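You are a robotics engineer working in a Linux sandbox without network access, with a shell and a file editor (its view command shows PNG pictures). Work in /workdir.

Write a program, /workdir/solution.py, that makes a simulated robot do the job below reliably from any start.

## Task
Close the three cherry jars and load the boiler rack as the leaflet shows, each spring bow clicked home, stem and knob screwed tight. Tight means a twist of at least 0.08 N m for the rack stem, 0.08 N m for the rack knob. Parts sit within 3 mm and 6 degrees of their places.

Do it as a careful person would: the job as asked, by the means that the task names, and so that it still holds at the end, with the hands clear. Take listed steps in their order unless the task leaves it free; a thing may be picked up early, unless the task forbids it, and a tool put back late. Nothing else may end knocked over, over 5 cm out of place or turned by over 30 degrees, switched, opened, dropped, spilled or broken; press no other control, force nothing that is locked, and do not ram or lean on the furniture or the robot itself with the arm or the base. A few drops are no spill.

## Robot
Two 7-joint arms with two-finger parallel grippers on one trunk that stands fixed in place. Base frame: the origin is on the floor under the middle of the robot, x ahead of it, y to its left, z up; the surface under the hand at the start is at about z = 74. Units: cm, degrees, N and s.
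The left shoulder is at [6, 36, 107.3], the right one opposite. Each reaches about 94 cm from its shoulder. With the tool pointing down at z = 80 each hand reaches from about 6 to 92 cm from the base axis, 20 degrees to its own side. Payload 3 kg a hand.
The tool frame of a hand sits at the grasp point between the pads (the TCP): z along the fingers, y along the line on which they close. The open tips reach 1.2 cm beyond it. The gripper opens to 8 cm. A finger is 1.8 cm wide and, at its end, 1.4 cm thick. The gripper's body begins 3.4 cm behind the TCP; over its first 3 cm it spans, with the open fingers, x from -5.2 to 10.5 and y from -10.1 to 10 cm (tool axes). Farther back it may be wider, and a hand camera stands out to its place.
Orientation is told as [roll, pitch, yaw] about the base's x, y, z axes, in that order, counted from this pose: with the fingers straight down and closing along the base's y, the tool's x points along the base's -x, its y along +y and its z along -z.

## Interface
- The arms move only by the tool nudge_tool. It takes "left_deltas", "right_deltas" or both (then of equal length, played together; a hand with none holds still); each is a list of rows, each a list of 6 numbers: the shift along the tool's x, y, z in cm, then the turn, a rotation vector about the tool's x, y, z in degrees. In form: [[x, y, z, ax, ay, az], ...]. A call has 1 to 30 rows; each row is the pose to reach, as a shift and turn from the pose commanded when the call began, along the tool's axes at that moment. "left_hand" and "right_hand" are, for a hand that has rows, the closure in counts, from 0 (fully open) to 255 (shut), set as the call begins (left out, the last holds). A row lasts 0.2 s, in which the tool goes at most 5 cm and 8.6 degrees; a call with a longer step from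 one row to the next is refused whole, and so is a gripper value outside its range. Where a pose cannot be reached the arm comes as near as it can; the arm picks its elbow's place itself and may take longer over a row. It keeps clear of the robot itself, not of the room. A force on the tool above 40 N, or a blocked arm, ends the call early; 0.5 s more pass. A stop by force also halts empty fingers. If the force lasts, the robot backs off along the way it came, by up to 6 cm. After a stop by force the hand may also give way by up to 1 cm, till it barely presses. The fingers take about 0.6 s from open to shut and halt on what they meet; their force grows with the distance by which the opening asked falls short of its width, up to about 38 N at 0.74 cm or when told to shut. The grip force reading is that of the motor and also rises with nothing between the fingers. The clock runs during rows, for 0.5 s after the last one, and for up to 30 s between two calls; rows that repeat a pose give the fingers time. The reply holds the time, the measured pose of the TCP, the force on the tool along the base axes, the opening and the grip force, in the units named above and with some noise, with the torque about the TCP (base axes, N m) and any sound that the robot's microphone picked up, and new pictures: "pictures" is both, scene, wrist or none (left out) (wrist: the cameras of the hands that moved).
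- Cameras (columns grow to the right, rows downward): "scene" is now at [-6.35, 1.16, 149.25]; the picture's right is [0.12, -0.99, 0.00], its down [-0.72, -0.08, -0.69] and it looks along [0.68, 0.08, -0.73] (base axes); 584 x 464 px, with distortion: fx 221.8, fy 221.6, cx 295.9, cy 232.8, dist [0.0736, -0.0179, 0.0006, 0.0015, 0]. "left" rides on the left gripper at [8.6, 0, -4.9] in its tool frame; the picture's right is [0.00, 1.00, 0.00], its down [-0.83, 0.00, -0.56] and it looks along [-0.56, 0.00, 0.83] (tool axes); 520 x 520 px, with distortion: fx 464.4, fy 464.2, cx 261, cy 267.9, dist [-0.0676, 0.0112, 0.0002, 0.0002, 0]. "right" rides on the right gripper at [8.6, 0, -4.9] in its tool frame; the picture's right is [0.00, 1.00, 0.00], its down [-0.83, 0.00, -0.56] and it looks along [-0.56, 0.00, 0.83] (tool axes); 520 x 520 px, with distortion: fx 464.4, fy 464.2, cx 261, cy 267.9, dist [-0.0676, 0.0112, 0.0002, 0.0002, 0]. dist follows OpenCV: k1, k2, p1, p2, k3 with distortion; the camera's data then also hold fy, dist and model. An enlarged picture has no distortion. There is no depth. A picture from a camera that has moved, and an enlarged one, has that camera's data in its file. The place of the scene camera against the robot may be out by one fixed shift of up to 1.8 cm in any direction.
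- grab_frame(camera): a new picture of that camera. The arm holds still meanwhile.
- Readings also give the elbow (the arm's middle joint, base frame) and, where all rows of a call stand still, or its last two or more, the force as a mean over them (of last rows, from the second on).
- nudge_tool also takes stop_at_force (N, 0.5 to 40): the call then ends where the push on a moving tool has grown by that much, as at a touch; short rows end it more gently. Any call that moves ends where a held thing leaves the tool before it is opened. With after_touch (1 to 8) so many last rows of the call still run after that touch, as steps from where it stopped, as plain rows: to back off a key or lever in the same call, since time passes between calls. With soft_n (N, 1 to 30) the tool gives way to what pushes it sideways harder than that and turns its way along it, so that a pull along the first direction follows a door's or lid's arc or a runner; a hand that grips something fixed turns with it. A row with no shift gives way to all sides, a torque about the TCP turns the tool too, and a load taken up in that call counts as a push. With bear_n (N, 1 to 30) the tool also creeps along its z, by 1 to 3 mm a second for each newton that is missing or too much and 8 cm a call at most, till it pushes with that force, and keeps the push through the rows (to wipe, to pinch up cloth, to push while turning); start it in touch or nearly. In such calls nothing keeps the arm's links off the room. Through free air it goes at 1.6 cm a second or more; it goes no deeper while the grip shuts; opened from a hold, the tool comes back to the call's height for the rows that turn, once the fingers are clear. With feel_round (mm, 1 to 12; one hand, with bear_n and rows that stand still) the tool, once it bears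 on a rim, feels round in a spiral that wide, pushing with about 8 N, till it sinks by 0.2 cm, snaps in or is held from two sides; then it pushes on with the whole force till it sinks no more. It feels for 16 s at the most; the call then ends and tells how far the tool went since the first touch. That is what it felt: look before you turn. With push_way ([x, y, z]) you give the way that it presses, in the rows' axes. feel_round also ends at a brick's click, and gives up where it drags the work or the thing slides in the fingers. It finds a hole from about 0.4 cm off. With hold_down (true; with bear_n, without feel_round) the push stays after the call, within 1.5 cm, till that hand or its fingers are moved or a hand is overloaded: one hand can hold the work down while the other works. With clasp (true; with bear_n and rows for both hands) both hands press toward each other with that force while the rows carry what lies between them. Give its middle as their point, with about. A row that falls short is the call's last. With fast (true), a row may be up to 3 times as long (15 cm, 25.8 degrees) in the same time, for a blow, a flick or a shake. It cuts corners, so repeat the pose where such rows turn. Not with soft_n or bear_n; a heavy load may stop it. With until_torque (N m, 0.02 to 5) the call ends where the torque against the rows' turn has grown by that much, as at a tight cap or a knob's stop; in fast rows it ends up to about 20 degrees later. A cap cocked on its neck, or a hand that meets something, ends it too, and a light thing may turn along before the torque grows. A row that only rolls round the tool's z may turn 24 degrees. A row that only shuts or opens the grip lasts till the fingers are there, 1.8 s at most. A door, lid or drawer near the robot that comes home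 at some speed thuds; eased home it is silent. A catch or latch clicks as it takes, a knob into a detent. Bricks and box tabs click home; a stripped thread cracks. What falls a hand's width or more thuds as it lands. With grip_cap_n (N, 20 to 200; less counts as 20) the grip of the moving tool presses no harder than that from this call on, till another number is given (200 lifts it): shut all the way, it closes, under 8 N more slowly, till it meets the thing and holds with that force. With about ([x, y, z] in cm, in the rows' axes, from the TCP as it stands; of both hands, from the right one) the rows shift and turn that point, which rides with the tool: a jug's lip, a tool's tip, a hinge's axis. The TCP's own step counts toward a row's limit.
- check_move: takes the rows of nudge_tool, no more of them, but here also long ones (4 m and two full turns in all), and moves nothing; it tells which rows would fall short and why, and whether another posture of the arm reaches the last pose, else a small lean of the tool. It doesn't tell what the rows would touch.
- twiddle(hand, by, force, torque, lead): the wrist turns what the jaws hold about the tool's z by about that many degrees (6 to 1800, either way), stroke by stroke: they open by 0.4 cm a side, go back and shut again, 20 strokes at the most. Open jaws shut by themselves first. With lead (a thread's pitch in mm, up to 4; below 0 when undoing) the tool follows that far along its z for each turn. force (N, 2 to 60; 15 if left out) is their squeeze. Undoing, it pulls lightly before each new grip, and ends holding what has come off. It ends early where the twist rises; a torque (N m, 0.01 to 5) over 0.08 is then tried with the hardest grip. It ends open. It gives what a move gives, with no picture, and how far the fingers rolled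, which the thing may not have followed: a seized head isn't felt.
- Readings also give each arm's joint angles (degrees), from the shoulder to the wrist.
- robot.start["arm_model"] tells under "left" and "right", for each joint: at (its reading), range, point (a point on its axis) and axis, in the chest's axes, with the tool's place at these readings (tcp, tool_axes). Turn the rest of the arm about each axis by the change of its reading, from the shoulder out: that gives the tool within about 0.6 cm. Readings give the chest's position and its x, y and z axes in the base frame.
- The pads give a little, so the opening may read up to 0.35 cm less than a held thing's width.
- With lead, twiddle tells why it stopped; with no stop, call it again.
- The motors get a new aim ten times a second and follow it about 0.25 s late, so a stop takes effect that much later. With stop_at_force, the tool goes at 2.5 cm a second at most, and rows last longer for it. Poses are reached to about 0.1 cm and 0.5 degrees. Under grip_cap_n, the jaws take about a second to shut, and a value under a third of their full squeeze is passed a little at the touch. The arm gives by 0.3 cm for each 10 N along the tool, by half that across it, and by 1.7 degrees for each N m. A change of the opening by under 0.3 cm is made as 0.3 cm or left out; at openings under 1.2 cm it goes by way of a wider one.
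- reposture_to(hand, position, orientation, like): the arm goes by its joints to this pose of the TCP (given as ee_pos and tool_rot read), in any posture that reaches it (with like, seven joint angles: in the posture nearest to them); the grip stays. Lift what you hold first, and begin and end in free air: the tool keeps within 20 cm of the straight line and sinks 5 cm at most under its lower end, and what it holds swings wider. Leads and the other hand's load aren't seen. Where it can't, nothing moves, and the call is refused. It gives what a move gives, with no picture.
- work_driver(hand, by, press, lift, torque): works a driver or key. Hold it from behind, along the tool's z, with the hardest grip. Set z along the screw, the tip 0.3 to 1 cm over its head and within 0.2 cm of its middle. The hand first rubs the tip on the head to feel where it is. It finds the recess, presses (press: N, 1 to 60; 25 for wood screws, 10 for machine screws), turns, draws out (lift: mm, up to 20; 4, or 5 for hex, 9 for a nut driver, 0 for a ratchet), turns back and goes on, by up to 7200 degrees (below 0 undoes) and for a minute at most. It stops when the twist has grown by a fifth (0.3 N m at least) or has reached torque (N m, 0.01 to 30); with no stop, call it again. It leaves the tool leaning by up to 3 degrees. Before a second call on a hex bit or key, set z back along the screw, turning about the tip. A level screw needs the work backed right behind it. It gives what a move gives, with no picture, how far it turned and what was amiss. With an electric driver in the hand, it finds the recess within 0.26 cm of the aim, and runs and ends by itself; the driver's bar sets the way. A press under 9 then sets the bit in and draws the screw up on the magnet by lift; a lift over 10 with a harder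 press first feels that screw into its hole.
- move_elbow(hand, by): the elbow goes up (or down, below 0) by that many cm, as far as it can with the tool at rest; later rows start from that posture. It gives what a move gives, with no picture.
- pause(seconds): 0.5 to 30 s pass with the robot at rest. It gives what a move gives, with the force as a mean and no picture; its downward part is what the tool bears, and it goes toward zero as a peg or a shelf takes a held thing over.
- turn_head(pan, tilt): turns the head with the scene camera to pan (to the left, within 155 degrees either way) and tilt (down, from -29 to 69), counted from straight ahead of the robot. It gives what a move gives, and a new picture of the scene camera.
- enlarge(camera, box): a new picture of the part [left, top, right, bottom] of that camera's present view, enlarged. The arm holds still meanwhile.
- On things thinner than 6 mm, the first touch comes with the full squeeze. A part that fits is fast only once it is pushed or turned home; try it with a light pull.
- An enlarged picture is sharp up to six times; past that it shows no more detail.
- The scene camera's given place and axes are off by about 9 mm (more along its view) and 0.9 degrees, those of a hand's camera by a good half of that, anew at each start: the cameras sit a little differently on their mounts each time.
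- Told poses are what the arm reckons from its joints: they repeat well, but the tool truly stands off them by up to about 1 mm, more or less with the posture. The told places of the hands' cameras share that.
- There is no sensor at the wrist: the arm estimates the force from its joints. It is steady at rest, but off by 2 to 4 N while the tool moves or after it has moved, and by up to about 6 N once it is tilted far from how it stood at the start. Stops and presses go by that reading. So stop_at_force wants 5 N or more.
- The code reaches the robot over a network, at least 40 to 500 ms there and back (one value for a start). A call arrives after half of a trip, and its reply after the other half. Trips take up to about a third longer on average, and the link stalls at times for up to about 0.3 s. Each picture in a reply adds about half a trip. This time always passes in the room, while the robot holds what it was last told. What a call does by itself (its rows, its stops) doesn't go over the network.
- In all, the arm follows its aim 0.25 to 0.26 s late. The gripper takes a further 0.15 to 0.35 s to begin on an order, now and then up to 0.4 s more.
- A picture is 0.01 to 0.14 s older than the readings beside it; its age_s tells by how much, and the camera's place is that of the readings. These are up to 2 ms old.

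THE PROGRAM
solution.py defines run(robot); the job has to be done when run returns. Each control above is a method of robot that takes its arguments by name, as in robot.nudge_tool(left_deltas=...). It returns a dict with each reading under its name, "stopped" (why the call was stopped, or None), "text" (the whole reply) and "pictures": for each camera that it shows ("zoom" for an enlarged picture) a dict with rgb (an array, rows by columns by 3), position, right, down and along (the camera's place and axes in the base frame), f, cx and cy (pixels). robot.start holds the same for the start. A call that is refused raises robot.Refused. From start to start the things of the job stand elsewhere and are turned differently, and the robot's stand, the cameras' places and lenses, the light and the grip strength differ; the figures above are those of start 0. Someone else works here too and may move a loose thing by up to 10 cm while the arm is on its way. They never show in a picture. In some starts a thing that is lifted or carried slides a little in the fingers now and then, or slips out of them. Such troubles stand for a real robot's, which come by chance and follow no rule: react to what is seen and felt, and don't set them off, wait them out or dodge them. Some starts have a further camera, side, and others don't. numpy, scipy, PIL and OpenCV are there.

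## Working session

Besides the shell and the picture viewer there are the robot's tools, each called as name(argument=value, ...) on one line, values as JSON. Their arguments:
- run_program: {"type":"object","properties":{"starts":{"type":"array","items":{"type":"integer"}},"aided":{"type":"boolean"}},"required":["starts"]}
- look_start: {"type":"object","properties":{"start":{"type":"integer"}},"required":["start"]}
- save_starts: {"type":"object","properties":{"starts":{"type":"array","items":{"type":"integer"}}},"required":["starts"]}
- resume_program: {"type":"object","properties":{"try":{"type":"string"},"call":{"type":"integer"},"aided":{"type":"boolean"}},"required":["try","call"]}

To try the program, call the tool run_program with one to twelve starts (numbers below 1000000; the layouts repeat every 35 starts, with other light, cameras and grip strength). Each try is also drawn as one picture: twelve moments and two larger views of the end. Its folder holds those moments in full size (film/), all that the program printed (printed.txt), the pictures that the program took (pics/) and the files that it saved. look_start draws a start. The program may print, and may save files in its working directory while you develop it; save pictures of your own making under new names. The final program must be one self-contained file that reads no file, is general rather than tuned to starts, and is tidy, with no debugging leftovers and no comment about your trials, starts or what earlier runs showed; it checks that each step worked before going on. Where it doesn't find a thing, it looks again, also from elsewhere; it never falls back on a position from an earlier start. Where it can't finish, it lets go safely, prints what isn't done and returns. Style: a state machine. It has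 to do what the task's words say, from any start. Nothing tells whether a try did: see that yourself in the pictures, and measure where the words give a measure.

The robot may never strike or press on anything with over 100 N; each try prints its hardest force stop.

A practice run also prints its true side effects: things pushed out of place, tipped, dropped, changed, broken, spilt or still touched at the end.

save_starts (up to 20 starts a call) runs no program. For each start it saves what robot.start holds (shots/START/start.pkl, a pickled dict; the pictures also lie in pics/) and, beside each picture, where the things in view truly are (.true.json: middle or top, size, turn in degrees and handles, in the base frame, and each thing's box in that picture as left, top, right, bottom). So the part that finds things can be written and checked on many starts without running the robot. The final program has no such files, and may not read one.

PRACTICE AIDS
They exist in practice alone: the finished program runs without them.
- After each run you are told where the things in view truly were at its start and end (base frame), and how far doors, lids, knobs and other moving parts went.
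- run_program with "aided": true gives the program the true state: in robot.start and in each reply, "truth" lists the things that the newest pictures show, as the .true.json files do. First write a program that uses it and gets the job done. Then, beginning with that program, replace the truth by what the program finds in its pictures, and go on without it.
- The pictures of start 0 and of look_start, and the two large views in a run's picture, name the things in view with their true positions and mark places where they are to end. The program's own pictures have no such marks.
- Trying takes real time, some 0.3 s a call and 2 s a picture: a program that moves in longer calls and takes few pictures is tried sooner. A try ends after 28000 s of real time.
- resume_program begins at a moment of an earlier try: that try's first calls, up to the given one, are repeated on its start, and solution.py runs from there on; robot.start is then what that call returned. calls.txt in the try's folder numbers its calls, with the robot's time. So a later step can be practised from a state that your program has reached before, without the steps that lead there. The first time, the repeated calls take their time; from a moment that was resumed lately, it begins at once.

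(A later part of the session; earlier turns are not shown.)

View /workdir/runs/048_start700026/film.png

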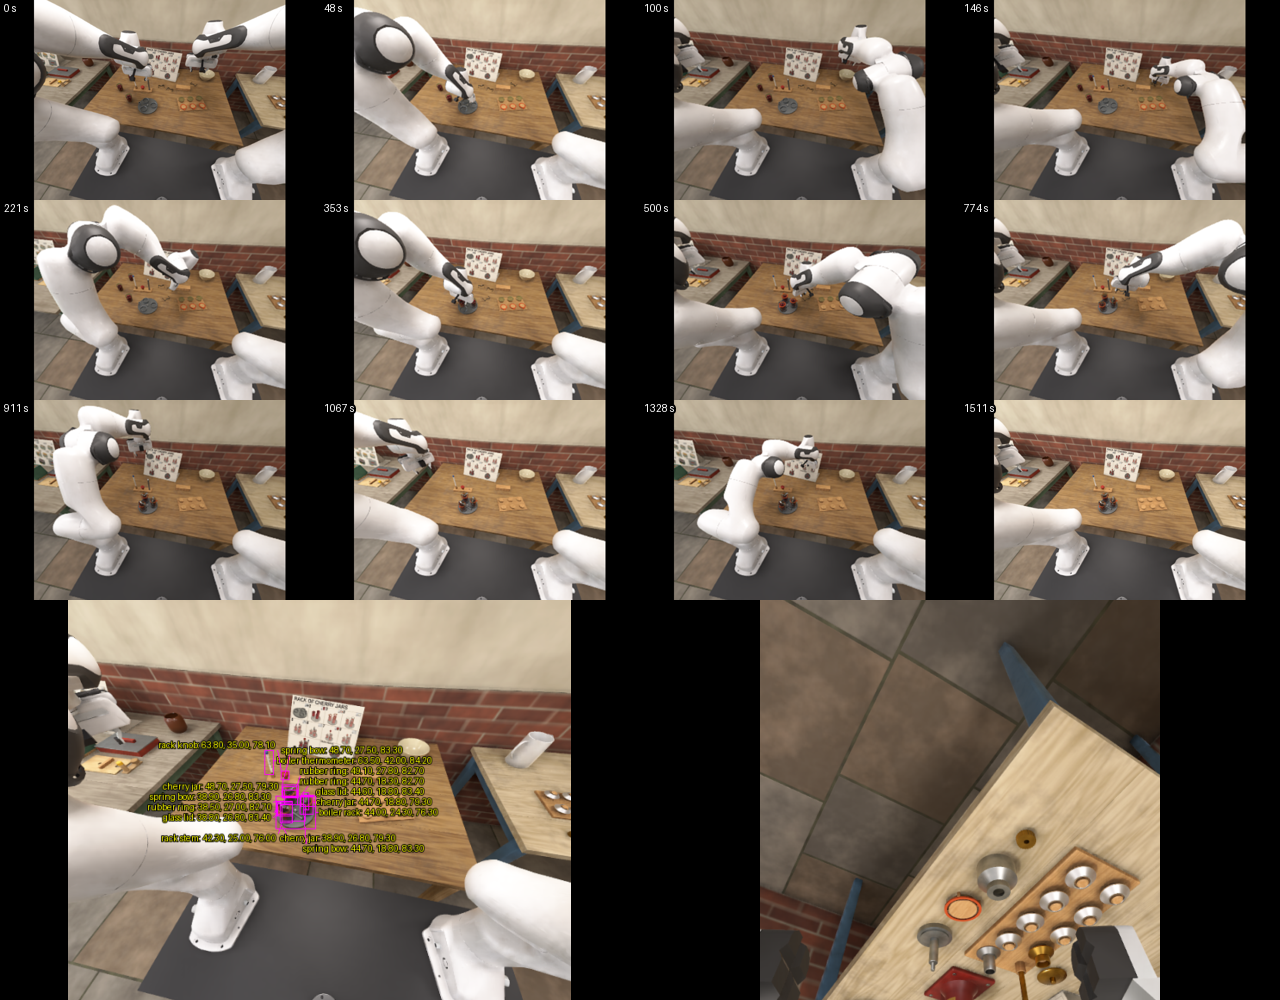

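```bash
cd /workdir && cmp solution.py dev/final_f.py && echo same && python3 -m py_compile solution.py && echo compiles && wc -l solution.py && grep -nE "open\(|pickle|np\.load|imread|imwrite|truth" solution.py; echo ---; for d in runs/047_start* runs/048_start*; do echo "== $d"; cat $d/printed.txt; done
```

```text
same
compiles
2245 solution.py
---
== runs/047_start133143
locate: the bow isn't where it was
The jars are closed, the rack is loaded.
== runs/047_start145390
The jars are closed, the rack is loaded.
== runs/047_start270641
The jars are closed, the rack is loaded.
== runs/047_start380102
The jars are closed, the rack is loaded.
== runs/047_start430190
The jars are closed, the rack is loaded.
== runs/047_start493574
The jars are closed, the rack is loaded.
== runs/047_start565397
grasp: stopped in row 7 (right hand): the held thing left the tool; the commanded pose is now the measured one
carry: stopped in row 4 (left hand): the held thing left the tool; the commanded pose is now the measured one
The jars are closed, the rack is loaded.
== runs/047_start579472
The jars are closed, the rack is loaded.
== runs/048_start700001
locate: the jar isn't where it was
The jars are closed, the rack is loaded.
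== runs/048_start700006
The jars are closed, the rack is loaded.
== runs/048_start700011
The jars are closed, the rack is loaded.
== runs/048_start700016
locate: the jar isn't where it was
The jars are closed, the rack is loaded.
== runs/048_start700020
The jars are closed, the rack is loaded.
== runs/048_start700022
The jars are closed, the rack is loaded.
== runs/048_start700026
grasp: stopped in row 7 (left hand): the held thing left the tool; the commanded pose is now the measured one
carry: the stem has slipped out
No hand can get a stem to its place.
Not in place: 1 x stem, 1 x knob, 1 x thermometer.
== runs/048_start700031
The jars are closed, the rack is loaded.
```

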